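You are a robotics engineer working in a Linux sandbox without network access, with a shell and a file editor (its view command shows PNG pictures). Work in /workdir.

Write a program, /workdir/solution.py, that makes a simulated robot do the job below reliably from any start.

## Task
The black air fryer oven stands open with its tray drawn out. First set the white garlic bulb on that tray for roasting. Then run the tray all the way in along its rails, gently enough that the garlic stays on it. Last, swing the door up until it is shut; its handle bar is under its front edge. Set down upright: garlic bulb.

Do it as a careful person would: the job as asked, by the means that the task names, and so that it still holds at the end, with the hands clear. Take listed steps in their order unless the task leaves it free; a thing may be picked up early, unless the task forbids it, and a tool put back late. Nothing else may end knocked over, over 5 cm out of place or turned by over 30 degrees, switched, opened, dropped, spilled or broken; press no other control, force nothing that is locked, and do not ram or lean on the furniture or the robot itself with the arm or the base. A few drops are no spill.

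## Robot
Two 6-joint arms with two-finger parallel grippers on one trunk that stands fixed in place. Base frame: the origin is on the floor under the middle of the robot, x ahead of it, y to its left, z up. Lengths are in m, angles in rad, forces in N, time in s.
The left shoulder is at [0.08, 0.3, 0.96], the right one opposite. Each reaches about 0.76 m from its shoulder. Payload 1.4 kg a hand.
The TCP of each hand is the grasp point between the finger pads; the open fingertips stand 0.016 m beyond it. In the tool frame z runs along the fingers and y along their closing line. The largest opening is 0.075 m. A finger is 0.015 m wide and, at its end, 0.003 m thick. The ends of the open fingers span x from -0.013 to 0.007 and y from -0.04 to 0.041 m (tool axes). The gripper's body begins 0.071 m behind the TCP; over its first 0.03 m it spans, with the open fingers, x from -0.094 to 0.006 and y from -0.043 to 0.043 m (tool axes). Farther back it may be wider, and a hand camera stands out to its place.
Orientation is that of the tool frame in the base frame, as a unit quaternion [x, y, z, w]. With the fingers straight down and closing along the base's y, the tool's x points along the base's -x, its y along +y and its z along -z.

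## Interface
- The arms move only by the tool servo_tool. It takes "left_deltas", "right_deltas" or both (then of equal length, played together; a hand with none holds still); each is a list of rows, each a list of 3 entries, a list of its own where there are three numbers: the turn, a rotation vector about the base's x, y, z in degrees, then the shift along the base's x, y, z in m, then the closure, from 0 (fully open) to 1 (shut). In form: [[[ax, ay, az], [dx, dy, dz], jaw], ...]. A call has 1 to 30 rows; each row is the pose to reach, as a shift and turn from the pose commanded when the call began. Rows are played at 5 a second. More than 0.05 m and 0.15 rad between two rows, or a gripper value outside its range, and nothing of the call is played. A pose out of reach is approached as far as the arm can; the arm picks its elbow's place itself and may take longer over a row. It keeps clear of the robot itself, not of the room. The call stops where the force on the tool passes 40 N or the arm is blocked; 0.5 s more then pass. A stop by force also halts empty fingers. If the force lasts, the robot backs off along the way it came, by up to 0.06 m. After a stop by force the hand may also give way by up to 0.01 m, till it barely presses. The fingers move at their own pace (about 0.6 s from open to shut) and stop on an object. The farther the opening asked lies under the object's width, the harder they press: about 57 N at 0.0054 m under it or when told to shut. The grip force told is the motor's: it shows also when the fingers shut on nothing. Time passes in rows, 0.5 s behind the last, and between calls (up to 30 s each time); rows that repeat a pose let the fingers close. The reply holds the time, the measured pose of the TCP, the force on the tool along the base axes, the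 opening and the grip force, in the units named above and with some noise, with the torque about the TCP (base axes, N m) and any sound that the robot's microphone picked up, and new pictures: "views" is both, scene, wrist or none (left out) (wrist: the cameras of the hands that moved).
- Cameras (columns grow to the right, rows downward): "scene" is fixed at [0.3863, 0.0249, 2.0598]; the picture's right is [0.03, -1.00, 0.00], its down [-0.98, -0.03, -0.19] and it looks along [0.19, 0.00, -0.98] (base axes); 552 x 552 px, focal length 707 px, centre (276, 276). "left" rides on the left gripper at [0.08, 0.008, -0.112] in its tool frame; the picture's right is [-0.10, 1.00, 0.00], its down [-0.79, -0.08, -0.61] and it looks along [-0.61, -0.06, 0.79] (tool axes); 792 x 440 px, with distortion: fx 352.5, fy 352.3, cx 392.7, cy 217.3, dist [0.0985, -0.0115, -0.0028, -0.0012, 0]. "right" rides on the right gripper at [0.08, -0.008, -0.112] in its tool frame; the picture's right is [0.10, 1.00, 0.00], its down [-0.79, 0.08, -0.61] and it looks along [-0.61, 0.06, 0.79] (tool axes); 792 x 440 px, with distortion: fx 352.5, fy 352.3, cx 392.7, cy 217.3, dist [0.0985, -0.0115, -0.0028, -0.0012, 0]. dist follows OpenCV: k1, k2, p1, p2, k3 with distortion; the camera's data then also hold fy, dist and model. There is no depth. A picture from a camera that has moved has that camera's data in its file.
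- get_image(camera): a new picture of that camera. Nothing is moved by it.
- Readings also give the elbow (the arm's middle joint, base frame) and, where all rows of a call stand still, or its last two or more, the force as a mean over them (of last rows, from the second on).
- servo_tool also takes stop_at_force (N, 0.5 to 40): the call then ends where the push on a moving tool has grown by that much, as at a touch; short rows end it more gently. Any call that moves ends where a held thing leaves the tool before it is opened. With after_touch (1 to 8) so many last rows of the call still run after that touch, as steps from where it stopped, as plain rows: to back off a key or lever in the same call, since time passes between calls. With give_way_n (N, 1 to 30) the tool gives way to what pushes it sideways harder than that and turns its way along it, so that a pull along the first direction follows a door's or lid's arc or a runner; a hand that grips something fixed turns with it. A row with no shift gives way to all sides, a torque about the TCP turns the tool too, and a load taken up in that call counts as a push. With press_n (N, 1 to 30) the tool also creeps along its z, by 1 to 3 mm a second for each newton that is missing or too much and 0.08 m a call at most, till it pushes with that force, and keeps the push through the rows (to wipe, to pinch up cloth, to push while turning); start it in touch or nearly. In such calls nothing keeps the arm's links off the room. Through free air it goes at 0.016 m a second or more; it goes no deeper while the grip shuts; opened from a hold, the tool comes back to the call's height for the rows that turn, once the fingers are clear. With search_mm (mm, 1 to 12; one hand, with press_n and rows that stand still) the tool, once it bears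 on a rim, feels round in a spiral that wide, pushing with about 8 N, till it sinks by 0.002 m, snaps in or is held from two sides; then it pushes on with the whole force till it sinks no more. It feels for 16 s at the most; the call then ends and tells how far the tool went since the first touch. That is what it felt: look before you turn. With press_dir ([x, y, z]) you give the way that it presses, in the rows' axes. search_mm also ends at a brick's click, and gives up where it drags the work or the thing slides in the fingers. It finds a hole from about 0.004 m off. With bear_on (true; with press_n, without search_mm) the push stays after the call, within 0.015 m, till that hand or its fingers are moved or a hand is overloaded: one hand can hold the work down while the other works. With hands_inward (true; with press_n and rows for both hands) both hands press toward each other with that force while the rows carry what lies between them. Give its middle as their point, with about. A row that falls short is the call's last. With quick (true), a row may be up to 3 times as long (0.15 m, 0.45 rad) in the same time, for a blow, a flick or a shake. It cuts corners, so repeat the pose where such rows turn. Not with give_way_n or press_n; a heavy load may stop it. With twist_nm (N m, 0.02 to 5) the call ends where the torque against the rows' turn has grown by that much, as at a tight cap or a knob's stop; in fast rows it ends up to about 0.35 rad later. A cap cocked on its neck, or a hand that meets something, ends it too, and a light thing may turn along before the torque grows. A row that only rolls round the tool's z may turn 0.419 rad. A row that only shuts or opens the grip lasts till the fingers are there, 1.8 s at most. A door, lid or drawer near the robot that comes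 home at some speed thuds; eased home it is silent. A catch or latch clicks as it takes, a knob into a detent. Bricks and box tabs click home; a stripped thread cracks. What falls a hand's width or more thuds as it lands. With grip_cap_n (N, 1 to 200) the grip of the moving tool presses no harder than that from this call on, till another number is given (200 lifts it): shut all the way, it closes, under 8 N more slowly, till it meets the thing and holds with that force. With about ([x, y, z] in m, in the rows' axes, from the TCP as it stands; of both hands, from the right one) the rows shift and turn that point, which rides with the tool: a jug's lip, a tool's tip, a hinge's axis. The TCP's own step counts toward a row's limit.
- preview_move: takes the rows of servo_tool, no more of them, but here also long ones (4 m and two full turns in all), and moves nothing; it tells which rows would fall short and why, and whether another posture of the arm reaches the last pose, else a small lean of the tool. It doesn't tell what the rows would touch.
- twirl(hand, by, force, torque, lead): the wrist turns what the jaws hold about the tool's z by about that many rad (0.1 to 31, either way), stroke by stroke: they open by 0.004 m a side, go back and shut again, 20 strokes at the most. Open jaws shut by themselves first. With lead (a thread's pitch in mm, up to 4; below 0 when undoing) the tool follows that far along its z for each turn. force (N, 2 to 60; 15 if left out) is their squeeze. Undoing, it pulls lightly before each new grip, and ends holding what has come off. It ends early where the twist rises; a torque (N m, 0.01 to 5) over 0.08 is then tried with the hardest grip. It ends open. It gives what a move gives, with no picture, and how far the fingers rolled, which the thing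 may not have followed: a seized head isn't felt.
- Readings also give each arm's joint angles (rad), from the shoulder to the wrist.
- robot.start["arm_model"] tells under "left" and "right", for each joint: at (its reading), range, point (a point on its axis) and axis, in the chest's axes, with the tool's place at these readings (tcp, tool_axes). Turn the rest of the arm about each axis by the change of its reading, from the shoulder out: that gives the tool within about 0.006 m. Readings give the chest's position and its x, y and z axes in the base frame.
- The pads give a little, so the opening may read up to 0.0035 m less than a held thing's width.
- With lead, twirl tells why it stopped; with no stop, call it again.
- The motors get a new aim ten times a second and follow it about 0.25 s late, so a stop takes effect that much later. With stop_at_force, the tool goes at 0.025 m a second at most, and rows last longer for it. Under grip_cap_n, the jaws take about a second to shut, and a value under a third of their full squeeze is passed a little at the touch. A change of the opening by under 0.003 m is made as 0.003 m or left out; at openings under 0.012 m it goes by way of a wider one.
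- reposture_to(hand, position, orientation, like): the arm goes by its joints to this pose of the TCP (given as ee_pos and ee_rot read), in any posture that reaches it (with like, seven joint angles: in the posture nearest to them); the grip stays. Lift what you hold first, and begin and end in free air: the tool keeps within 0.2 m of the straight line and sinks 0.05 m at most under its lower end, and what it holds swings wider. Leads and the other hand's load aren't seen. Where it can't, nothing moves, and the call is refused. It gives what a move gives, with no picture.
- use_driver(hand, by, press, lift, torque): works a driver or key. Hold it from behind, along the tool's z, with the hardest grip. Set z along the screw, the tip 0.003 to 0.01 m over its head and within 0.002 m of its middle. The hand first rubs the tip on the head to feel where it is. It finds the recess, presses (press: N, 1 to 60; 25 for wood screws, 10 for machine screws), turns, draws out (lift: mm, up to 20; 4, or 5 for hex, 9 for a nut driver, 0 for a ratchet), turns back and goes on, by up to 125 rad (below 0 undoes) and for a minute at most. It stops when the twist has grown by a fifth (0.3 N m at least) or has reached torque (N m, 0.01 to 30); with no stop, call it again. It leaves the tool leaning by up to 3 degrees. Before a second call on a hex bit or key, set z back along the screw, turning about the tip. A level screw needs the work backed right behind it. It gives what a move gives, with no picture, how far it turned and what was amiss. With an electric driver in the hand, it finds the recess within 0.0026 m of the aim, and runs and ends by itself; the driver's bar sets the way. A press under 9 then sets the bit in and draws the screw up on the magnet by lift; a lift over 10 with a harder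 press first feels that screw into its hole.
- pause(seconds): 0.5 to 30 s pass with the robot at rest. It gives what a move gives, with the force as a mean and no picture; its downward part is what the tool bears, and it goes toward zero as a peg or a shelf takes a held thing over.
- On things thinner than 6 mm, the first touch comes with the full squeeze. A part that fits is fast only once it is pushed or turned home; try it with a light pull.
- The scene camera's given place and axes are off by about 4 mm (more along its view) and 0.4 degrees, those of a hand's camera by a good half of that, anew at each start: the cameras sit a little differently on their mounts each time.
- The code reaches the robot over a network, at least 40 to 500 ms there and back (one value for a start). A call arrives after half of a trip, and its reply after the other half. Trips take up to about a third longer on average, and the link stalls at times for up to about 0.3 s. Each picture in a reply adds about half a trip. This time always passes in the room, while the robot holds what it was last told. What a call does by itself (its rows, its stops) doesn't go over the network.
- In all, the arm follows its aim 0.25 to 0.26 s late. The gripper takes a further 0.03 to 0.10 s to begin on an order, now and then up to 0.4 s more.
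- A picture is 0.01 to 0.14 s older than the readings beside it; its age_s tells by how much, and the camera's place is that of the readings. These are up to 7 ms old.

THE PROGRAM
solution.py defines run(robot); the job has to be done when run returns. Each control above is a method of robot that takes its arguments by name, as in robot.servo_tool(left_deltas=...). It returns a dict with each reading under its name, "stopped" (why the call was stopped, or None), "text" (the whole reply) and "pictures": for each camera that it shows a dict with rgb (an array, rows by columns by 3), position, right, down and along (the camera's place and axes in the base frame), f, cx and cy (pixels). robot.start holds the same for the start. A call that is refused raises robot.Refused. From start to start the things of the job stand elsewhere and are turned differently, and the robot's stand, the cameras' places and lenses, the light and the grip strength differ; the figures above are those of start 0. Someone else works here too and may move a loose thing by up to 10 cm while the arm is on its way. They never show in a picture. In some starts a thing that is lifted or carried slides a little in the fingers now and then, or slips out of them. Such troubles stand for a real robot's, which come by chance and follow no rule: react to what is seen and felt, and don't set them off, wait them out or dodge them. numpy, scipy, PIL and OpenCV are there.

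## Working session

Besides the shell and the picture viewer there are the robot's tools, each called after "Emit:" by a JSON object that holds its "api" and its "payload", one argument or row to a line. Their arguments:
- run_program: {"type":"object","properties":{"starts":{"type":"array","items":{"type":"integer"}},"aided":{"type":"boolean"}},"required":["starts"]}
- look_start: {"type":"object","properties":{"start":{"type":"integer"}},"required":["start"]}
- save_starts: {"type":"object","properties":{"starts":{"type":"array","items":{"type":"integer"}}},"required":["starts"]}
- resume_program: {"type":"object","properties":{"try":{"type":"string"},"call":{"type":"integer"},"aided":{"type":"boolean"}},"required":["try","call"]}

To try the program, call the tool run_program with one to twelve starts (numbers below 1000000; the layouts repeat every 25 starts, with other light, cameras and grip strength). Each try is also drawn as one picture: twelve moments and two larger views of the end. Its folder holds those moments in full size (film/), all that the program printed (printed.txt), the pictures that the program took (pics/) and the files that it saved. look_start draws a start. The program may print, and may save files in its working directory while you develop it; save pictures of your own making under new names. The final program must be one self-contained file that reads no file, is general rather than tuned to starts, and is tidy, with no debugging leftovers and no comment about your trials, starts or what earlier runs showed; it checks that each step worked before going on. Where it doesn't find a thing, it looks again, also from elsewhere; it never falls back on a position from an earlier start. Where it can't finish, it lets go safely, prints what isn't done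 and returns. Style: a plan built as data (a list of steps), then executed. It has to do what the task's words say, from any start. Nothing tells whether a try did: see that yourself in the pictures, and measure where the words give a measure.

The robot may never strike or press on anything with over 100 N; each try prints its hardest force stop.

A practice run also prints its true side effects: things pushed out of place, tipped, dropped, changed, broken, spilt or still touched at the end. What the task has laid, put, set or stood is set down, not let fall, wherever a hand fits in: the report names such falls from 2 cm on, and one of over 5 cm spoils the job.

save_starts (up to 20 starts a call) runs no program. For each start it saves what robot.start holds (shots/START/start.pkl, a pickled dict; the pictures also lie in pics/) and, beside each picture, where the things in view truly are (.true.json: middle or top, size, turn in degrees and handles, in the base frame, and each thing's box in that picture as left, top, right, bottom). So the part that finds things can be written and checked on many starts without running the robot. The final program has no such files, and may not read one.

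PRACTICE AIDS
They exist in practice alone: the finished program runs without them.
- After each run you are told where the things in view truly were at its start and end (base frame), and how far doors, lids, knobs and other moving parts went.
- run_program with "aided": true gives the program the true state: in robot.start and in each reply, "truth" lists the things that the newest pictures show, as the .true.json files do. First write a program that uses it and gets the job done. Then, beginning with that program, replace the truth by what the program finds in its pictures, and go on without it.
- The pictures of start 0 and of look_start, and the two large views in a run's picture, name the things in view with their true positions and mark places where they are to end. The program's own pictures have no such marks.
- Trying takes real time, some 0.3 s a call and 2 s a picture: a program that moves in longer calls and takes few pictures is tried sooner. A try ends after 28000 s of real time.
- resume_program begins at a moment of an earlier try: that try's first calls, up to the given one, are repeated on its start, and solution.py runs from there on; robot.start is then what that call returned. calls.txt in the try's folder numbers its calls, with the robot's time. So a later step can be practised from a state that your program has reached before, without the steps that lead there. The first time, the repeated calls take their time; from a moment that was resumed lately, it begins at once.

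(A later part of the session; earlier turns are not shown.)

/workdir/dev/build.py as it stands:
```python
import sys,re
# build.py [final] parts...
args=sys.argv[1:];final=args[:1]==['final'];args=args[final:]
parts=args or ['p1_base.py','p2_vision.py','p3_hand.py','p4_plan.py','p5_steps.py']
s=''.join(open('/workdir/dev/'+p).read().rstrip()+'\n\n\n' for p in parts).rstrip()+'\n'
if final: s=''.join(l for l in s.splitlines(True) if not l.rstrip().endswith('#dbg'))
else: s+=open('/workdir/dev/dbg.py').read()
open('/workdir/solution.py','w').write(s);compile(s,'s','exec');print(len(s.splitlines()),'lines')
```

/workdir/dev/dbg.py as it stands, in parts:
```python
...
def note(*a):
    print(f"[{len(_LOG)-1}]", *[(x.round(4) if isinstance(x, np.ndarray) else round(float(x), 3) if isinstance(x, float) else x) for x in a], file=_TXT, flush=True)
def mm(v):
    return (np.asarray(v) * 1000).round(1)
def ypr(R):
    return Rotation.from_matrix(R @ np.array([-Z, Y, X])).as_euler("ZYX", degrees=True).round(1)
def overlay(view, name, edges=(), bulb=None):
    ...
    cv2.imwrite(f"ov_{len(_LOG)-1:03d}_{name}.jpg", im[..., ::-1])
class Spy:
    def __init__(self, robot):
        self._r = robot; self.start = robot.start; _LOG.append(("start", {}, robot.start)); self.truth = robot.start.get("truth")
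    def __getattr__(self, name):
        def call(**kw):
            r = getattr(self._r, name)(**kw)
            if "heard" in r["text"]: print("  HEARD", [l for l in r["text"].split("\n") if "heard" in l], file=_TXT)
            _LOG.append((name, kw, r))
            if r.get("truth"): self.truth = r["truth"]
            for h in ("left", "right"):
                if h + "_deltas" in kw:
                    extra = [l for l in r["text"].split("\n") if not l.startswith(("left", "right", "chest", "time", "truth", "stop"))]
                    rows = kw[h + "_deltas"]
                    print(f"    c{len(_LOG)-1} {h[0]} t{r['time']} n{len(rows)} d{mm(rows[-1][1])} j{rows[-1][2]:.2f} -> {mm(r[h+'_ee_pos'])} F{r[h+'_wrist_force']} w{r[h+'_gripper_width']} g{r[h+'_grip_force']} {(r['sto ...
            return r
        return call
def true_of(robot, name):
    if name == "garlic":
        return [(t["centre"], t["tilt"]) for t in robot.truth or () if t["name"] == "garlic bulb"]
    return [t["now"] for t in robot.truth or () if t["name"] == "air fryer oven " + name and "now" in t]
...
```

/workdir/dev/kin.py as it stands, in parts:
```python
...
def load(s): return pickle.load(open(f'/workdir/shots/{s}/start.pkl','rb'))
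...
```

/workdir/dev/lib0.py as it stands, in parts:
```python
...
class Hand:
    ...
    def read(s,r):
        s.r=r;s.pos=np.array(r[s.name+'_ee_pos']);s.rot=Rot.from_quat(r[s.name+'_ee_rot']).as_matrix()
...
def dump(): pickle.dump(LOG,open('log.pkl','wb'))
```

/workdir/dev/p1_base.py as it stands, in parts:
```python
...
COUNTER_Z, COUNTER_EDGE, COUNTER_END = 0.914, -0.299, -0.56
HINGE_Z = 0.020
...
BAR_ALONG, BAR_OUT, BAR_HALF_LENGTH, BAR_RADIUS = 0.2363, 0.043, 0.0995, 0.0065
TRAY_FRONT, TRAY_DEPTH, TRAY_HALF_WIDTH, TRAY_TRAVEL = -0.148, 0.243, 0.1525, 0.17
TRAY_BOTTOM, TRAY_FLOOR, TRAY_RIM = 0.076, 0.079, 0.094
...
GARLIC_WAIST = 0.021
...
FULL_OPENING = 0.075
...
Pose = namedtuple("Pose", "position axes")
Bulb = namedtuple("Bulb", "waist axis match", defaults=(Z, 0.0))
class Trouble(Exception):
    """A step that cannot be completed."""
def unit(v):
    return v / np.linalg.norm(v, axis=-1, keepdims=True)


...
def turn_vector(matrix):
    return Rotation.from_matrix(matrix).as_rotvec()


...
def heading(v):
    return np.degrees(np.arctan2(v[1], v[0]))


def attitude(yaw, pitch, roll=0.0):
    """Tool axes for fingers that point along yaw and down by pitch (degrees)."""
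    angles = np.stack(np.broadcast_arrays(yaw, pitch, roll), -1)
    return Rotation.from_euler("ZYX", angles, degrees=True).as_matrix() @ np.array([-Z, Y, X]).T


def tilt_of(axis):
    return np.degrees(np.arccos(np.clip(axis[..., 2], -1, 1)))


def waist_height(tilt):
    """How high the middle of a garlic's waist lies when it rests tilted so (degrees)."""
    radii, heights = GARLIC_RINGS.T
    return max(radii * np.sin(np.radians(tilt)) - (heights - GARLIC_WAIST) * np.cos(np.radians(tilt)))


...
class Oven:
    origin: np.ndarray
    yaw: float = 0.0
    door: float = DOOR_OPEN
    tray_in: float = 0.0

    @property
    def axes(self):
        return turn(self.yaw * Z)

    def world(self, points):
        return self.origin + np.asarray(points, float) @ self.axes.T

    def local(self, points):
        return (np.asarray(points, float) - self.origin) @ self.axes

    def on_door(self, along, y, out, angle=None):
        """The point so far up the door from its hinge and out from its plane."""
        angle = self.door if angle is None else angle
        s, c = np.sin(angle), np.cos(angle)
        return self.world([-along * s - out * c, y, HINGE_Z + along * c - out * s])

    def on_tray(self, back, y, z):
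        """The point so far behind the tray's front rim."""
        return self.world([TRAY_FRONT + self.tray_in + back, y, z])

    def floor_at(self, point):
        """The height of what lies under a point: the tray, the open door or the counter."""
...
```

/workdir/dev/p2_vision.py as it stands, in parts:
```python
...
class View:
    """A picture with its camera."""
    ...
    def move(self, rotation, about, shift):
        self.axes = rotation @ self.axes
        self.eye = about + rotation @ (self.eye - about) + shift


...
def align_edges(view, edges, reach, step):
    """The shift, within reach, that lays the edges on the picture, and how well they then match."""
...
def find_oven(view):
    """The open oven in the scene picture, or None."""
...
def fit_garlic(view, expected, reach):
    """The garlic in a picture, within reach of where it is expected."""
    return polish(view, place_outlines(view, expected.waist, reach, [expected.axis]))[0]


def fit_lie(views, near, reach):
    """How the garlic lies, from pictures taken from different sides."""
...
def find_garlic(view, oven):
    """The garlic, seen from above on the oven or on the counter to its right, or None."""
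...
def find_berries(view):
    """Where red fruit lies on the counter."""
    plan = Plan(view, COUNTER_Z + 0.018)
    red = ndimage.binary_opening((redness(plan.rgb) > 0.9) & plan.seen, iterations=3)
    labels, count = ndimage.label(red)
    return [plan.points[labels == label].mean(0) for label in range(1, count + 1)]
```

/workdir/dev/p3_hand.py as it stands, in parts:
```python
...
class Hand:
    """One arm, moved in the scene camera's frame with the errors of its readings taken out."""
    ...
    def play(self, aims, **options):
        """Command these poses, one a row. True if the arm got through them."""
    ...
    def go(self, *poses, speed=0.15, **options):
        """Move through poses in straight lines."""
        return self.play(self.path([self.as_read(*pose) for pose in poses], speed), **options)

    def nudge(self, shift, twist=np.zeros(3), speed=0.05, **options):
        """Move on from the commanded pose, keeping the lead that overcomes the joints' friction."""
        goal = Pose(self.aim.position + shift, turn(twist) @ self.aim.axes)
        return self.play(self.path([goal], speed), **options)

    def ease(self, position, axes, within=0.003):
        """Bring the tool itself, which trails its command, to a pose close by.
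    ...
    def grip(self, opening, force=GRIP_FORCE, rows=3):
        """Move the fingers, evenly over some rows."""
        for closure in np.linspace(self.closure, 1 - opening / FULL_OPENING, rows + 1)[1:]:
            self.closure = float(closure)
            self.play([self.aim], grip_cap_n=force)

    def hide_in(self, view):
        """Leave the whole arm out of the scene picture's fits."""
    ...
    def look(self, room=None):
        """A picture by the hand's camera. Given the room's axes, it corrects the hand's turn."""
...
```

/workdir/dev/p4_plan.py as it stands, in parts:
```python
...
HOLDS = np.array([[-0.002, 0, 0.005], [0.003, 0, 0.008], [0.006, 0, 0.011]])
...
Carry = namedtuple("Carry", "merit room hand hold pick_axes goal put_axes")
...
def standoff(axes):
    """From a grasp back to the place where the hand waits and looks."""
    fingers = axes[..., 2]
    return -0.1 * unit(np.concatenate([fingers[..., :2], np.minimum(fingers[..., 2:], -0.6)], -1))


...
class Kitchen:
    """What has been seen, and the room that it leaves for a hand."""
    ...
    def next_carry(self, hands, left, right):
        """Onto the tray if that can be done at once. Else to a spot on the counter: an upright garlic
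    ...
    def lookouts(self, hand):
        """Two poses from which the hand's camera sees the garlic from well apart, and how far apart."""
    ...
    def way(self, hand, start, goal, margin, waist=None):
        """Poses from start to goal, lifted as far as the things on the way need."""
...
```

```bash
cd /workdir/runs; for s in 1 11 21 23; do echo == $s; awk '/inside/{f=1} f' 010_start$s/notes.txt | cut -c1-190 | sed -n '6,26p'; done; python3 - <<'E'
import pickle
for s in (1,11,21,23):
    L=pickle.load(open(f'/workdir/runs/010_start{s}/log.pkl','rb'))
    print(s,[(i,t['now']) for i,(n,k,r) in enumerate(L) for t in r.get('truth') or () if t['name']=='air fryer oven tray' and 'now' in t and r['pictures']][-12:])
E
```

```text
== 1
    c73 l t135.4 n5 d[ 22.2   2.4 -39.2] j0.72 -> [494.9 161.  950.8] F[-1.2, 0.2, 3.4] w0.0211 g0.0  
    c74 l t136.4 n1 d[ 2.3  1.  -7.7] j0.72 -> [498.3 161.8 944.8] F[-0.6, -1.8, 3.4] w0.0211 g0.1  
    c75 l t137.9 n3 d[  0.   0. -14.] j0.72 -> [498.4 161.9 936.1] F[-1.4, 0.2, 3.5] w0.0211 g0.1  
[75] in [-266.6   -5.2   -0.8] [-2.2  0.7 -8.8]
    c76 l t139.8 n5 d[29.6 -0.3  0. ] j0.72 -> [525.8 161.8 935.7] F[-6.6, 1.1, 1.9] w0.0209 g0.1  
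[76] in [-239.    -5.2   -1.2] [-0.   0.5 -8.4]
    c77 l t140.8 n1 d[ 4. -0.  0.] j0.72 -> [529.1 161.  935.8] F[-7.0, 1.6, 2.5] w0.0209 g0.1  
[77] in [-235.7   -6.    -1.1] [ 0.7  1.3 -8.5]
    c78 l t141.8 n1 d[ 4. -0.  0.] j0.72 -> [529.9 161.  935.7] F[-11.6, 2.4, 3.4] w0.0211 g0.1  
[78] in [-235.    -5.9   -1.2] [ 3.9  1.2 -8.4]
    c79 l t142.9 n1 d[ 4. -0.  0.] j0.72 -> [530.7 161.  935.3] F[-19.4, 3.9, 6.1] w0.0209 g0.1  
[79] in [-234.3   -5.9   -1.6] [ 7.1  1.2 -8. ]
    c80 l t144.1 n1 d[ 4. -0.  0.] j0.72 -> [533.3 159.8 936.6] F[-0.2, -0.5, 0.4] w0.0211 g0.1 stopped in row 1 (left hand): the force on the tool passed its limit at 40 N (the readings 
[80] in [-231.7   -7.1   -0.4] [0. 0. 0.]
    c81 l t145.1 n1 d[ 2.7 -0.   0. ] j0.72 -> [533.5 160.2 936.5] F[-3.7, -0.1, 0.5] w0.0211 g0.2  
[81] in [-231.5   -6.7   -0.5] [ 2.5 -0.4  0.1]
    c82 l t146.1 n1 d[ 2.5 -0.   0. ] j0.72 -> [533.7 160.1 936.2] F[-9.7, 2.7, 2.1] w0.0211 g0.3  
[82] in [-231.3   -6.8   -0.8] [ 4.8 -0.3  0.4]
    c83 l t147.2 n1 d[ 2.3 -0.   0. ] j0.72 -> [534.3 160.2 935.9] F[-17.0, 4.3, 4.9] w0.0211 g0.0  
    c84 l t148.7 n1 d[0. 0. 0.] j1.00 -> [533.  160.1 933.2] F[-12.2, 2.5, 2.6] w0.0139 g11.2  
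    c85 l t150.2 n1 d[0. 0. 0.] j1.00 -> [533.1 160.2 933. ] F[-13.5, 2.7, 3.9] w0.0138 g56.8  
== 11
    c51 l t82.5 n5 d[ 21.5  -0.5 -38.9] j0.72 -> [446.5 113.5 946.3] F[-0.9, -0.2, 3.0] w0.0209 g0.0  
    c52 l t83.5 n2 d[  2.9   2.  -10.3] j0.72 -> [450.4 115.5 937.3] F[-0.3, -1.3, 2.8] w0.0209 g0.0  
    c53 l t84.7 n3 d[  0.   0. -14.] j0.72 -> [451.9 114.1 928.5] F[-2.5, -0.9, 3.9] w0.0209 g0.0  
[53] in [-265.    -6.7   -1.2] [-2.8  2.6 -9.1]
    c54 l t86.3 n5 d[28.   0.2  0. ] j0.72 -> [476.4 113.9 928.3] F[-6.8, 0.6, 2.2] w0.0209 g0.1  
[54] in [-240.5   -7.2   -1.4] [ 0.8  3.  -8.9]
    c55 l t87.0 n1 d[4. 0. 0.] j0.72 -> [480.2 113.8 928.3] F[-5.8, 2.5, 2.1] w0.0209 g0.0  
[55] in [-236.7   -7.4   -1.4] [ 1.   3.2 -8.9]
    c56 l t87.8 n1 d[4. 0. 0.] j0.72 -> [483.5 113.6 928.4] F[-8.7, 2.0, 3.3] w0.0209 g0.2  
[56] in [-233.4   -7.6   -1.3] [ 1.7  3.4 -9. ]
    c57 l t88.6 n1 d[4. 0. 0.] j0.72 -> [483.9 113.5 928.2] F[-14.4, 3.6, 5.6] w0.0209 g0.1  
[57] in [-233.    -7.7   -1.5] [ 5.3  3.5 -8.8]
    c58 l t89.4 n1 d[4. 0. 0.] j0.72 -> [487.3 112.7 928.4] F[-11.0, 3.0, 4.9] w0.0209 g0.0  
[58] in [-229.7   -8.5   -1.4] [ 5.9  4.4 -9. ]
    c59 l t90.8 n1 d[0. 0. 0.] j1.00 -> [486.6 112.6 925.3] F[-13.8, 3.3, 7.1] w0.0139 g11.9  
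    c60 l t92.0 n1 d[0. 0. 0.] j1.00 -> [486.5 112.6 925.2] F[-13.7, 1.9, 5.8] w0.0136 g52.4  
[60] bar [-0.  -0.1 -0.5] 0.014
    c61 l t95.6 n15 d[ 39.6  -1.1 158.9] j1.00 -> [ 511.7  114.5 1041.8] F[-8.1, 0.6, -8.3] w0.0139 g52.9  
[61] swing True 52.291 0.014 [21.   1.5 36.5]
    c62 l t96.4 n1 d[0. 0. 0.] j1.00 -> [ 512.6  114.5 1043.3] F[-6.5, 2.0, -6.8] w0.0143 g13.7  
    c63 l t102.5 n27 d[142.8   1.3  87.3] j1.00 -> [ 671.9  115.  1164.2] F[-12.0, 2.6, -3.6] w0.0141 g7.3  
== 21
    c54 l t96.2 n5 d[ 21.2   0.3 -39.8] j0.72 -> [488.4  62.5 950.4] F[-3.9, 2.1, 1.6] w0.0206 g0.1  
    c55 l t97.1 n1 d[ 5.6 -0.1 -7.3] j0.72 -> [493.1  62.2 943.3] F[-0.8, -0.7, 0.3] w0.0206 g0.1  
    c56 l t98.5 n3 d[  0.   0. -14.] j0.72 -> [497.7  59.7 936.5] F[-0.1, -0.2, 3.7] w0.0206 g0.0  
[56] in [-264.2   -7.9   -0.6] [-0.1  1.5 -7.4]
    c57 l t100.2 n5 d[27.2  0.   0. ] j0.72 -> [523.7  61.2 936.7] F[-4.7, 2.5, 1.3] w0.0206 g0.1  
[57] in [-238.1   -6.5   -0.3] [ 1.1 -0.  -7.6]
    c58 l t101.2 n1 d[4. 0. 0.] j0.72 -> [527.1  60.6 936.6] F[-7.0, 2.7, 1.1] w0.0206 g0.1  
[58] in [-234.7   -7.1   -0.4] [ 1.7  0.6 -7.5]
    c59 l t102.2 n1 d[4. 0. 0.] j0.72 -> [527.9  60.4 936.3] F[-9.6, 3.4, 4.6] w0.0206 g0.1  
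[59] in [-234.    -7.2   -0.7] [ 4.9  0.8 -7.2]
    c60 l t103.2 n1 d[4. 0. 0.] j0.72 -> [528.4  60.3 936.1] F[-14.9, 4.6, 4.8] w0.0206 g0.0  
[60] in [-233.6   -7.2   -1. ] [ 8.4  0.9 -7. ]
    c61 l t104.1 n1 d[4. 0. 0.] j0.72 -> [529.2  60.  935.7] F[-21.0, 8.5, 6.0] w0.0206 g0.1  
[61] in [-232.9   -7.4   -1.4] [11.6  1.2 -6.6]
    c62 l t105.3 n1 d[3.9 0.  0. ] j0.72 -> [531.4  58.4 937.1] F[1.3, -1.6, 0.2] w0.0206 g0.0 stopped in row 1 (left hand): the force on the tool passed its limit at 40 N (the readings 
[62] in [-230.7   -9.    -0. ] [0. 0. 0.]
    c63 l t106.3 n1 d[1.7 0.  0. ] j0.72 -> [531.5  58.4 936.9] F[-4.8, 1.7, 0.5] w0.0206 g0.4  
[63] in [-230.6   -9.1   -0.2] [1.6 0.  0.2]
    c64 l t107.3 n1 d[1.6 0.  0. ] j0.72 -> [531.6  58.5 936.9] F[-2.8, 0.3, 0.6] w0.0206 g0.0  
    c65 l t108.7 n1 d[0. 0. 0.] j1.00 -> [530.3  58.4 934.3] F[-3.6, 0.3, -0.1] w0.0141 g13.4  
    c66 l t110.2 n1 d[0. 0. 0.] j1.00 -> [530.3  58.4 934.1] F[-4.3, 1.4, 0.1] w0.0137 g55.2  
== 23
    c88 l t147.1 n5 d[ 21.1  -0.7 -35.6] j0.72 -> [492.1 161.6 943.4] F[-3.0, -0.5, 2.3] w0.0205 g0.0  
    c89 l t147.9 n1 d[ 4.5 -0.1 -7.7] j0.72 -> [495.  161.9 933. ] F[-3.2, -0.3, 1.3] w0.0205 g0.1  
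    c90 l t148.7 n1 d[ 1.6 -0.4  2.7] j0.72 -> [498.6 160.8 938.1] F[-3.7, -0.4, 0.2] w0.0205 g0.0  
    c91 l t149.4 n1 d[-2.   0.7 -2.4] j0.72 -> [499.2 161.1 938.6] F[0.9, -2.0, 1.1] w0.0205 g0.1  
    c92 l t150.6 n3 d[  0.   0. -14.] j0.72 -> [500.5 161.6 928.9] F[-0.5, -0.2, 3.3] w0.0205 g0.0  
[92] in [-263.8   -5.    -0.6] [-0.5  2.9 -4.9]
    c93 l t152.2 n5 d[26.8 -0.2  0. ] j0.72 -> [525.5 160.8 928.8] F[-5.5, 0.4, 2.4] w0.0205 g0.1  
[93] in [-238.6   -5.6   -0.6] [ 1.3  3.5 -4.8]
    c94 l t153.0 n1 d[ 4. -0.  0.] j0.72 -> [529.2 161.  928.6] F[-4.6, -0.5, 1.8] w0.0205 g0.1  
[94] in [-235.    -5.4   -0.8] [ 1.6  3.3 -4.6]
    c95 l t153.8 n1 d[ 4. -0.  0.] j0.72 -> [530.2 160.4 928.6] F[-10.3, 1.6, 3.2] w0.0205 g0.1  
[95] in [-234.    -6.    -0.8] [ 4.6  3.8 -4.6]
    c96 l t154.8 n1 d[ 4. -0.  0.] j0.72 -> [530.7 160.2 929.2] F[-0.3, 0.0, -0.8] w0.0205 g0.0 stopped in row 1 (left hand): the force on the tool passed its limit at 40 N (the readings 
[96] in [-233.4   -6.2   -0.2] [0. 0. 0.]
    c97 l t155.5 n1 d[ 4. -0.  0.] j0.72 -> [531.  160.5 929. ] F[-7.3, 1.5, 1.5] w0.0205 g0.2  
[97] in [-233.2   -5.9   -0.5] [ 3.7 -0.3  0.2]
    c98 l t156.3 n1 d[ 4. -0.  0.] j0.72 -> [531.5 160.4 928.7] F[-13.9, 2.6, 4.1] w0.0205 g0.0  
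[98] in [-232.8   -6.    -0.8] [ 7.2 -0.3  0.5]
    c99 l t157.2 n1 d[ 3.8 -0.   0. ] j0.72 -> [535.8 159.5 929. ] F[-14.7, 2.8, 4.7] w0.0205 g0.1  
[99] in [-228.5   -6.9   -0.5] [6.7 0.6 0.2]
    c100 l t158.4 n1 d[0. 0. 0.] j1.00 -> [535.2 159.6 926.2] F[-12.3, 3.4, 2.6] w0.0138 g13.2  
1 [(31, 0.17), (34, 0.17), (36, 0.17), (38, 0.17), (42, 0.1694), (48, 0.1694), (50, 0.1694), (53, 0.1694), (56, 0.1694), (69, 0.0), (71, 0.0), (96, 0.0)]
11 [(7, 0.17), (10, 0.17), (12, 0.17), (14, 0.17), (18, 0.17), (24, 0.17), (26, 0.17), (29, 0.17), (32, 0.17), (47, 0.0), (49, 0.0), (72, 0.0)]
21 [(8, 0.17), (11, 0.17), (13, 0.17), (15, 0.17), (21, 0.1697), (27, 0.1697), (29, 0.1697), (32, 0.1697), (35, 0.1697), (50, 0.0), (52, 0.0), (77, 0.0)]
23 [(46, 0.17), (49, 0.17), (51, 0.17), (53, 0.17), (57, 0.1692), (63, 0.1692), (65, 0.1692), (68, 0.1692), (71, 0.1692), (84, -0.0), (86, -0.0), (112, 0.0)]
```

```bash
cd /workdir/dev; cp p5_steps.py p5_old.py; cat > p5_steps.py <<'E'
# ---------------------------------------------------------------- the job

GOOD_OUTLINE, GOOD_EDGES = 0.33, 0.4
FINGERTIP = 0.016 * Z

# The door's swing: its angle, the hand's yaw and pitch (degrees), and how far the
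# command leads the soft wrist to bear the door's weight (m). First the hand turns
# with the bar; then it lets the bar pivot in a light grip and comes level.
DOOR_LIFT = [(79, 0, 26, 0.04), (73, 0, 32, 0.045), (65, 0, 39, 0.045), (57, 0, 46, 0.045), (52, 0, 50, 0.045)]
DOOR_CLOSE = [(54, 0, 35, 0.025), (54, 0, 20, 0.025), (54, -3, 8, 0.03), (46, -6, 6, 0.05), (38, -9, 4, 0.045),
              (30, -12, 2, 0.035), (22, -15, 0, 0.025), (14, -15, 0, 0.015), (6, -15, 0, 0.005), (2, -15, 0, 0)]


def require(condition, complaint):
    if not condition:
        raise Trouble(complaint)


class Job:
    def __init__(self, robot):
        self.robot = robot  #dbg
        self.hands = self.left, self.right = Hand(robot, "left"), Hand(robot, "right")
        self.kitchen = Kitchen()
        self.maybe_tipped = False

    @property
    def oven(self):
        return self.kitchen.oven

    # ---- moving and looking

    def rest(self, hand):
        goal = Pose(np.array([0.33, 0.93 * hand.column[1], 1.03]), attitude(0, 45))
        if np.linalg.norm(hand.position - goal.position) > 0.04:
            hand.go(*(self.kitchen.way(hand, hand.pose, goal, 0.02)[1:] if self.oven else [goal]), speed=0.2)

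    def travel(self, hand, goal):
        self.rest(self.left if hand is self.right else self.right)
        require(hand.go(*self.kitchen.way(hand, hand.pose, goal, 0.03)[1:], speed=0.2), "the hand's way is blocked")

    def scene(self):
        self.right.play([self.right.aim], views="scene")
        view = View(self.right.reply["pictures"]["scene"])
        for hand in self.hands:
            hand.hide_in(view)
        return view

    def sight(self, hand, parts, reach):
        """Correct where the hand is taken to be by the edges of these parts of the oven."""
        view = hand.look(self.oven.axes)
        edges = [edge for part in parts for edge in part(self.oven, view.eye)]
        shift, match = align_edges(view, edges, (reach,) * 3, reach / 8)
        view.move(np.eye(3), view.eye, -shift)
        overlay(view, 'sight', edges); note('sight', 'tilt', np.degrees(hand.tilt).round(1), 'off', mm(hand.offset - shift), 'shift', mm(shift), match)  #dbg
        require(match > GOOD_EDGES, "the oven's edges are not where they were expected")
        hand.offset = hand.offset - shift
        return view

    def survey(self):
        for hand in self.hands:
            self.rest(hand)
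        view = self.scene()
        self.kitchen.oven = self.oven or find_oven(view)
        require(self.oven, "the oven is not in sight")
        garlic = find_garlic(view, self.oven)
        overlay(view, 'survey', (), garlic); note('survey', garlic and mm(self.oven.local(garlic.waist)), garlic and garlic.match, true_of(self.robot, 'garlic'))  #dbg
        require(garlic, "the garlic is not in sight")
        self.kitchen.garlic, self.kitchen.berries = garlic, find_berries(view)

    def inspect(self):
        """See from two sides how the garlic lies."""
        waist, views = self.kitchen.garlic.waist, []
        _, poses, hand = max(((*self.kitchen.lookouts(hand), hand) for hand in self.hands), key=lambda way: way[0])
        require(poses, "no hand can get a look at the garlic")
        for pose in poses:
            self.travel(hand, pose)
            views.append(hand.look(self.oven.axes))
        lie = fit_lie(views, waist, 0.028)
        keep(views, waist); [overlay(v, f'lie{i}', (), fit_garlic(v, lie, 0.015)) for i, v in enumerate(views)]; note('inspect', hand.name, [ypr(p.axes)[0] for p in poses], tilt_of(lie.axis), heading(lie.axis), lie.match, mm(lie.waist - waist), true_of(self.robot, 'garlic'))  #dbg
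        require(lie.match > GOOD_OUTLINE, "the garlic is not where it was")
        height = self.oven.floor_at(waist) + waist_height(tilt_of(lie.axis))
        self.kitchen.garlic = Bulb(np.r_[waist[:2], height], lie.axis)

    # ---- the garlic

    def sight_garlic(self, hand, reach, least_match=GOOD_OUTLINE, trust_depth=1.0, room=None):
        """Correct where the hand is taken to be by the garlic's outline."""
        view, garlic = hand.look(room), self.kitchen.garlic
        seen = fit_garlic(view, garlic, reach)
        miss, line = seen.waist - garlic.waist, unit(garlic.waist - view.eye)
        overlay(view, 'pick', (), seen); note('pick', hand.name, 'tilt', np.degrees(hand.tilt).round(1), 'miss', mm(miss), 'off', mm(hand.offset - miss), seen.match, ypr(hand.axes), true_of(self.robot, 'garlic'))  #dbg
        require(seen.match > least_match and np.linalg.norm(miss) < reach + 0.005, "the garlic is not where it was")
        hand.offset = hand.offset - miss + (1 - trust_depth) * (miss @ line) * line

    def approach(self):
        """Plan the next carry and go to its start; plan it anew once the hand's errors are known."""
        carry = self.kitchen.next_carry(self.hands, *self.hands)
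        for _ in range(2):
            hand, planned = carry.hand, carry.pick_axes
            note('carry', hand.name, carry.room, carry.merit, ypr(planned), mm(carry.hold), mm(self.oven.local(carry.goal.waist)), ypr(carry.put_axes), tilt_of(carry.goal.axis))  #dbg
            require(carry.room > -0.02, "the garlic is out of reach")
            self.travel(hand, Pose(self.kitchen.garlic.waist - planned @ carry.hold + standoff(planned), planned))
            self.sight_garlic(hand, 0.028, room=self.oven.axes)
            carry = self.kitchen.next_carry([hand], *self.hands)
            if np.linalg.norm(turn_vector(carry.pick_axes @ planned.T)) < 0.2:
                break
        note('carry!', hand.name, carry.room, carry.merit, ypr(carry.pick_axes), mm(carry.hold), mm(self.oven.local(carry.goal.waist)), ypr(carry.put_axes), tilt_of(carry.goal.axis))  #dbg
        require(carry.room > -0.01, "the garlic is out of reach")
        return carry

    def pick(self, carry):
        """Close in on the garlic by sight and grip it. Gives the garlic in tool axes."""
        hand, axes, garlic = carry.hand, carry.pick_axes, self.kitchen.garlic
        grasp = garlic.waist - axes @ carry.hold
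        hand.ease(grasp + 0.45 * standoff(axes), axes, 0.009)
        self.sight_garlic(hand, 0.01)
        hand.ease(grasp, axes)
        self.sight_garlic(hand, 0.006, least_match=0.2, trust_depth=0.3)
        hand.ease(grasp, axes)
        note('grasp', mm((garlic.waist - hand.position) @ hand.axes))  #dbg
        hand.grip(0, rows=1)
        held = Bulb((garlic.waist - hand.position) @ hand.axes * [1, 0, 1], garlic.axis @ hand.axes)
        note('gripped', mm(held.waist), hand.opening)  #dbg
        require(0.036 < hand.opening < 0.06 and np.linalg.norm(held.waist - carry.hold) < 0.008,
                "the fingers have no good hold of the garlic")
        return held

    def lower(self, hand, position):
        """Lower the hand toward a position, and on till what it holds stands firm."""
        hand.nudge(position + 0.006 * Z - hand.position, speed=0.04)
        heights = [hand.position[2]]
        while hand.opening > 0.03 and len(heights) < 12 and (len(heights) < 3 or heights[-3] - heights[-1] > 0.002):
            hand.nudge(-0.004 * Z)
            heights.append(hand.position[2])
            note('down', mm(hand.position - position), mm(hand.lag), hand.opening)  #dbg
        hand.nudge(hand.lag * [0, 0, -0.6])

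    def set_down(self, carry, held):
        """Carry the garlic to its goal. If the way is barred, set it down where it is."""
        hand = carry.hand
        goal = Pose(carry.goal.waist - carry.put_axes @ held.waist, carry.put_axes)
        lifted, above = (Pose(position + 0.025 * Z, axes) for position, axes in (hand.pose, goal))
        arrived = hand.go(lifted, *self.kitchen.way(hand, lifted, above, 0.018, held.waist), above, speed=0.12)
        if hand.opening > 0.03:
            waist = hand.position + hand.axes @ held.waist
            height = waist[2] - self.oven.floor_at(waist) - GARLIC_WAIST
            self.lower(hand, goal.position if arrived else hand.position - height * Z)
        require(hand.opening > 0.03, "the garlic slipped from the fingers")
        require(arrived, "the garlic's way was barred")
        self.kitchen.garlic = carry.goal._replace(waist=np.r_[(hand.position + hand.axes @ held.waist)[:2],
                                                              carry.goal.waist[2]])

    def move_garlic(self):
        self.survey()
        if self.maybe_tipped:
            self.inspect()
        self.maybe_tipped = True
        carry = self.approach()
        hand = carry.hand
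        try:
            self.set_down(carry, self.pick(carry))
        finally:
            if hand.closure:
                hand.grip(FULL_OPENING)
            hand.go((hand.position + 0.7 * standoff(hand.axes), hand.axes), speed=0.08)
        self.maybe_tipped = tilt_of(carry.goal.axis) > 12

    def garlic_on_tray(self):
        if self.oven.floor_at(self.kitchen.garlic.waist) < COUNTER_Z + TRAY_BOTTOM:
            return False
        self.maybe_tipped = True
        self.inspect()
        return tilt_of(self.kitchen.garlic.axis) < 20

    # ---- the tray

    def face_oven(self):
        hand = self.left
        self.rest(self.right)
        self.rest(hand)
        hand.grip(FULL_OPENING, rows=1)
        hand.go((self.oven.world([-0.333, 0, 0.106]), attitude(-10, 30)))
        return self.sight(hand, (handle_edges, door_end_edges, tray_front_edges), 0.03)

    def run_tray_in(self):
        hand, oven, y = self.left, self.oven, 0.06

        def tip_at(point, yaw, pitch):
            axes = attitude(yaw, pitch, -90)
            return Pose(point - axes @ FINGERTIP, axes)

        def tip_x():
            return oven.local(hand.position + hand.axes @ FINGERTIP)[0]

        self.face_oven()
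        hand.grip(0.008, rows=1)
        try:
            hand.go(tip_at(oven.world([-0.285, y, 0.105]), -10, 22), tip_at(oven.on_tray(-0.037, y, 0.094), -10, 22))
            self.sight(hand, (tray_front_edges,), 0.008)
            hand.ease(*tip_at(oven.on_tray(-0.012, y, 0.085), -10, 22), 0.002)
            hand.go(tip_at(oven.world([TRAY_FRONT + TRAY_TRAVEL - 0.012, y, 0.085]), -12, 12), speed=0.05)
            stalls = 0
            for _ in range(12):
                before = tip_x()
                hand.nudge(0.003 * oven.axes @ X)
                stalls = stalls + 1 if tip_x() - before < 0.001 else 0
                note('push', tip_x(), mm(hand.lag))  #dbg
                if stalls >= 2 and hand.lag @ oven.axes @ X > 0.008:
                    break
            oven.tray_in = min(tip_x() - TRAY_FRONT, TRAY_TRAVEL)
        finally:
            hand.go(tip_at(oven.world([min(tip_x(), -0.085), y, 0.105]), -10, 15), tip_at(oven.world([-0.3, y, 0.105]), -10, 15))
        require(stalls >= 2 and oven.tray_in > TRAY_TRAVEL - 0.014, "the tray is not all the way in")
        oven.tray_in = TRAY_TRAVEL

    def garlic_inside(self):
        hand, oven = self.left, self.oven
        hand.grip(FULL_OPENING, rows=1)
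        view = hand.look(oven.axes)
        seen = fit_garlic(view, Bulb(self.kitchen.garlic.waist + TRAY_TRAVEL * oven.axes @ X), 0.025)
        overlay(view, 'inside', (), seen); note('inside', mm(oven.local(seen.waist)), seen.match, true_of(self.robot, 'garlic'), true_of(self.robot, 'tray'))  #dbg
        return True

    # ---- the door

    def take_bar(self, y):
        """Slide the lower finger along the counter under the handle bar, and grip. Gives the bar in tool axes."""
        hand, oven = self.left, self.oven
        axes, opening, inward = attitude(0, 25, -90), 0.021, oven.axes @ X
        lower_tip = FINGERTIP - np.sign(axes[2, 1]) * (opening / 2 + 0.003) * Y
        hand.go((oven.world([-0.30, y, 0.07]), axes))
        self.sight(hand, (handle_edges, door_end_edges, tray_front_edges), 0.01)
        hand.grip(opening, rows=1)
        hand.ease(oven.world([-0.268, y, 0.006]) - axes @ lower_tip, axes)
        hand.nudge(-0.014 * Z, speed=0.03)
        bar = oven.on_door(BAR_ALONG, y, BAR_OUT)
        for _ in range(6):
            short = (bar - hand.position - hand.axes @ lower_tip) @ inward + 0.004
            note('in', mm(oven.local(hand.position + hand.axes @ lower_tip)), mm(hand.lag))  #dbg
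            if short < 0.0015 or hand.lag @ inward > 0.005:
                break
            hand.nudge((short - 0.004 if short > 0.012 else min(short, 0.003)) * inward, speed=0.03)
        hand.nudge(0.008 * inward + (0.016 - hand.lag[2]) * Z, speed=0.03)
        note('in', mm(oven.local(hand.position + hand.axes @ lower_tip)), mm(hand.lag))  #dbg
        for force in (15, 60):
            hand.grip(0, force, rows=1)
        depth = (bar - hand.position) @ inward / (hand.axes[:, 2] @ inward)
        note('bar', mm(depth), hand.opening, mm(oven.local(hand.position)))  #dbg
        require(0.009 < hand.opening < 0.017 and depth < 0.009, "the fingers missed the handle bar")
        return depth * Z

    def shut_door(self):
        hand, oven, y = self.left, self.oven, -0.005

        def swing(rows):
            poses = []
            for angle, yaw, pitch, lead in rows:
                position = oven.on_door(BAR_ALONG, y, BAR_OUT, np.radians(angle)) - attitude(yaw, pitch, -90) @ bar
                up = 0.45 * Z - 0.55 * attitude(yaw, pitch)[:, 0]
                poses.append((position + lead * up, attitude(yaw, pitch - 131 * lead, -90)))
            done = hand.go(*poses, speed=0.07)
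            note('swing', done, door_angle(), hand.opening, mm(hand.lag))  #dbg
            return done and hand.opening > 0.009

        def door_angle():
            x, _, z = oven.local(hand.position + hand.axes @ bar)
            return np.degrees(np.arctan2(-x, z - HINGE_Z) - np.arctan2(BAR_OUT, BAR_ALONG))

        try:
            bar = self.take_bar(y)
            require(swing(DOOR_LIFT) and door_angle() < 62, "the door did not rise")
            hand.grip(0, 10, rows=1)
            require(swing(DOOR_CLOSE), "the door did not swing shut")
            caught = False
            for _ in range(10):
                hand.nudge(0.003 * oven.axes @ X)
                note('push', door_angle(), mm(hand.lag))  #dbg
                if caught or hand.lag @ oven.axes @ X > 0.012:
                    break
                caught = "click" in hand.reply["text"]
        finally:
            hand.grip(0.03, rows=1)
            hand.nudge(-0.07 * hand.axes[:, 2])
            hand.grip(FULL_OPENING, rows=1)

    def door_is_shut(self):
        self.oven.door = 0.0
        self.sight(self.left, (handle_edges,), 0.008)
        note('door', true_of(self.robot, 'door'))  #dbg
        return True

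    def clear_hands(self):
        self.left.go((np.array([0.33, 0.28, 1.05]), attitude(0, 45)))


Step = namedtuple("Step", "goal action check tries")
PLAN = [Step("set the garlic upright on the tray", Job.move_garlic, Job.garlic_on_tray, 14),
        Step("run the tray all the way in", Job.run_tray_in, Job.garlic_inside, 1),
        Step("swing the door shut", Job.shut_door, Job.door_is_shut, 1),
        Step("take the hands clear", Job.clear_hands, lambda job: True, 1)]


def carry_out(job, step):
    for _ in range(step.tries):
        try:
            step.action(job)
            if step.check(job):
                return True
        except Trouble as trouble:
            print(f"Trying to {step.goal}: {trouble}.")
            note('TROUBLE', trouble)  #dbg
    return False


def run(robot):
    job = Job(robot)
    for index, step in enumerate(PLAN):
        if not carry_out(job, step):
            print("Not done:", "; ".join(step.goal for step in PLAN[index:]))
            return
    print("Done.")
E
python3 - <<'E'
s=open('/workdir/dev/p3_hand.py').read()
s=s.replace('''    @property
    def lag(self):''','''    @property
    def pose(self):
        return Pose(self.position, self.axes)

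    @property
    def lag(self):''')
open('/workdir/dev/p3_hand.py','w').write(s)
s=open('/workdir/dev/dbg.py').read()
s=s.replace("class Spy:",'''def keep(views, waist):
    _pickle.dump(([dict(v.__dict__, rgb=v.rgb.astype("uint8"), grey=None, free=v.free > .5) for v in views], waist), open(f"lie_{len(_LOG)-1:03d}.pkl", "wb"))
class Spy:''')
open('/workdir/dev/dbg.py','w').write(s)
E
cat > e5.py <<'E'
# experiment: put the garlic down at chosen tilts, and see how it lies
def run(robot):
    job = Job(robot)
    k = job.kitchen
    job.move_garlic()
    job.inspect()
    def forced(yaw, p0, p1):
        hand = job.right
        def nc(hands, l, r):
            spot = job.oven.world([-0.229, -0.31, 0])
            a0 = attitude(heading(k.garlic.waist - hand.column) + yaw, p0); a1 = attitude(heading(spot - hand.column) + yaw, p1)
            axis = a1 @ a0.T @ k.garlic.axis
            return Carry(0.01, 0.01, hand, HOLDS[0], a0, Bulb(spot + waist_height(tilt_of(axis)) * Z, axis), a1)
        return nc
    normal = k.next_carry
    for yaw, p0, p1 in [(0, 42, 42), (0, 44, 64), (0, 40, 70), (0, 70, 30), (0, 74, 19)]:
        k.next_carry = forced(yaw, p0, p1)
        try:
            job.move_garlic()
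        except Trouble as t:
            note('TROUBLE', t)
        job.survey(); job.inspect()
        note('RESULT', p0, p1, true_of(robot, 'garlic'))
        if true_of(robot, 'garlic')[0][1] > 20: break
    k.next_carry = normal
    carry_out(job, PLAN[0])
E
python3 build.py p1_base.py p2_vision.py p3_hand.py p4_plan.py p5_steps.py e5.py
```

```text
1204 lines
```

Emit:
{"api": "run_program", "payload": {
  "starts": [1],
  "aided": true
}}

```text
start 1: the program ran to its end; ended at 575 s after 269 calls; force stops 0; side effects: garlic tipped; picture: runs/011_start1/film.png
truly, at the start (base frame, m): garlic bulb middle [0.649, -0.245, 0.943], turned 6.0 degrees; air fryer oven tray top [0.745, 0.17, 0.993], turned -90.0 degrees; air fryer oven tray middle [0.745, 0.17, 0.993], slid to 0.17 (shut 0.0, open 0.17); air fryer oven door middle [0.642, 0.17, 0.948], turned to 81.8 degrees (shut 0.0, open 88.0); hulled strawberry middle [0.552, -0.28, 0.932], turned -180.0 degrees; fruit tartlet middle [0.53, 0.4, 0.933]; snack tray middle [0.585, 0.43, 0.925], turned -176.0 degrees; fruit tartlet middle [0.55, 0.5, 0.933]; fruit tartlet middle [0.6, 0.43, 0.933]; fruit tartlet middle [0.63, 0.351, 0.932]; fruit tartlet middle [0.63, 0.51, 0.933]; can drawer middle [0.744, -0.11, 0.746], slid to 0.0 (shut 0.0, open 0.432)
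truly, at the end (base frame, m): garlic bulb middle [0.507, -0.17, 0.931], turned -104.0 degrees; air fryer oven tray top [0.745, 0.17, 0.993], turned -90.0 degrees; air fryer oven tray middle [0.745, 0.17, 0.993], slid to 0.17 (shut 0.0, open 0.17); air fryer oven door middle [0.642, 0.17, 0.948], turned to 81.8 degrees (shut 0.0, open 88.0); hulled strawberry middle [0.552, -0.28, 0.932], turned -180.0 degrees; fruit tartlet middle [0.53, 0.4, 0.933]; snack tray middle [0.585, 0.43, 0.925], turned -176.0 degrees; fruit tartlet middle [0.63, 0.351, 0.932]; fruit tartlet middle [0.6, 0.43, 0.933]; fruit tartlet middle [0.55, 0.5, 0.933]; fruit tartlet middle [0.63, 0.51, 0.933]; can drawer middle [0.744, -0.11, 0.746], slid to 0.0 (shut 0.0, open 0.432)
truly, parts that move: air fryer oven tray slides from 0 (shut) to 170 (open) mm: 170 at the start, 170 to 170 on the way, 170 at the end; air fryer oven door turns from 0 (shut) to 88 (open) degrees: 81.8 at the start, 81.8 to 81.8 on the way, 81.8 at the end; can drawer slides from 0 (shut) to 432 (open) mm: 0 at the start, 0 to 0 on the way, 0 at the end
Trying to set the garlic upright on the tray: the garlic is not where it was.
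Trying to set the garlic upright on the tray: the garlic is not where it was.
Trying to set the garlic upright on the tray: the garlic is not where it was.
Trying to set the garlic upright on the tray: the garlic is not where it was.
Trying to set the garlic upright on the tray: the garlic is not where it was.
Trying to set the garlic upright on the tray: the garlic is not where it was.
Trying to set the garlic upright on the tray: the garlic is not where it was.
Trying to set the garlic upright on the tray: the garlic is not where it was.
Trying to set the garlic upright on the tray: the garlic is not where it was.
Trying to set the garlic upright on the tray: the garlic is not where it was.
Trying to set the garlic upright on the tray: the garlic is not where it was.
Trying to set the garlic upright on the tray: the garlic is not where it was.
Trying to set the garlic upright on the tray: the garlic is not where it was.
Trying to set the garlic upright on the tray: the garlic is not where it was.
```

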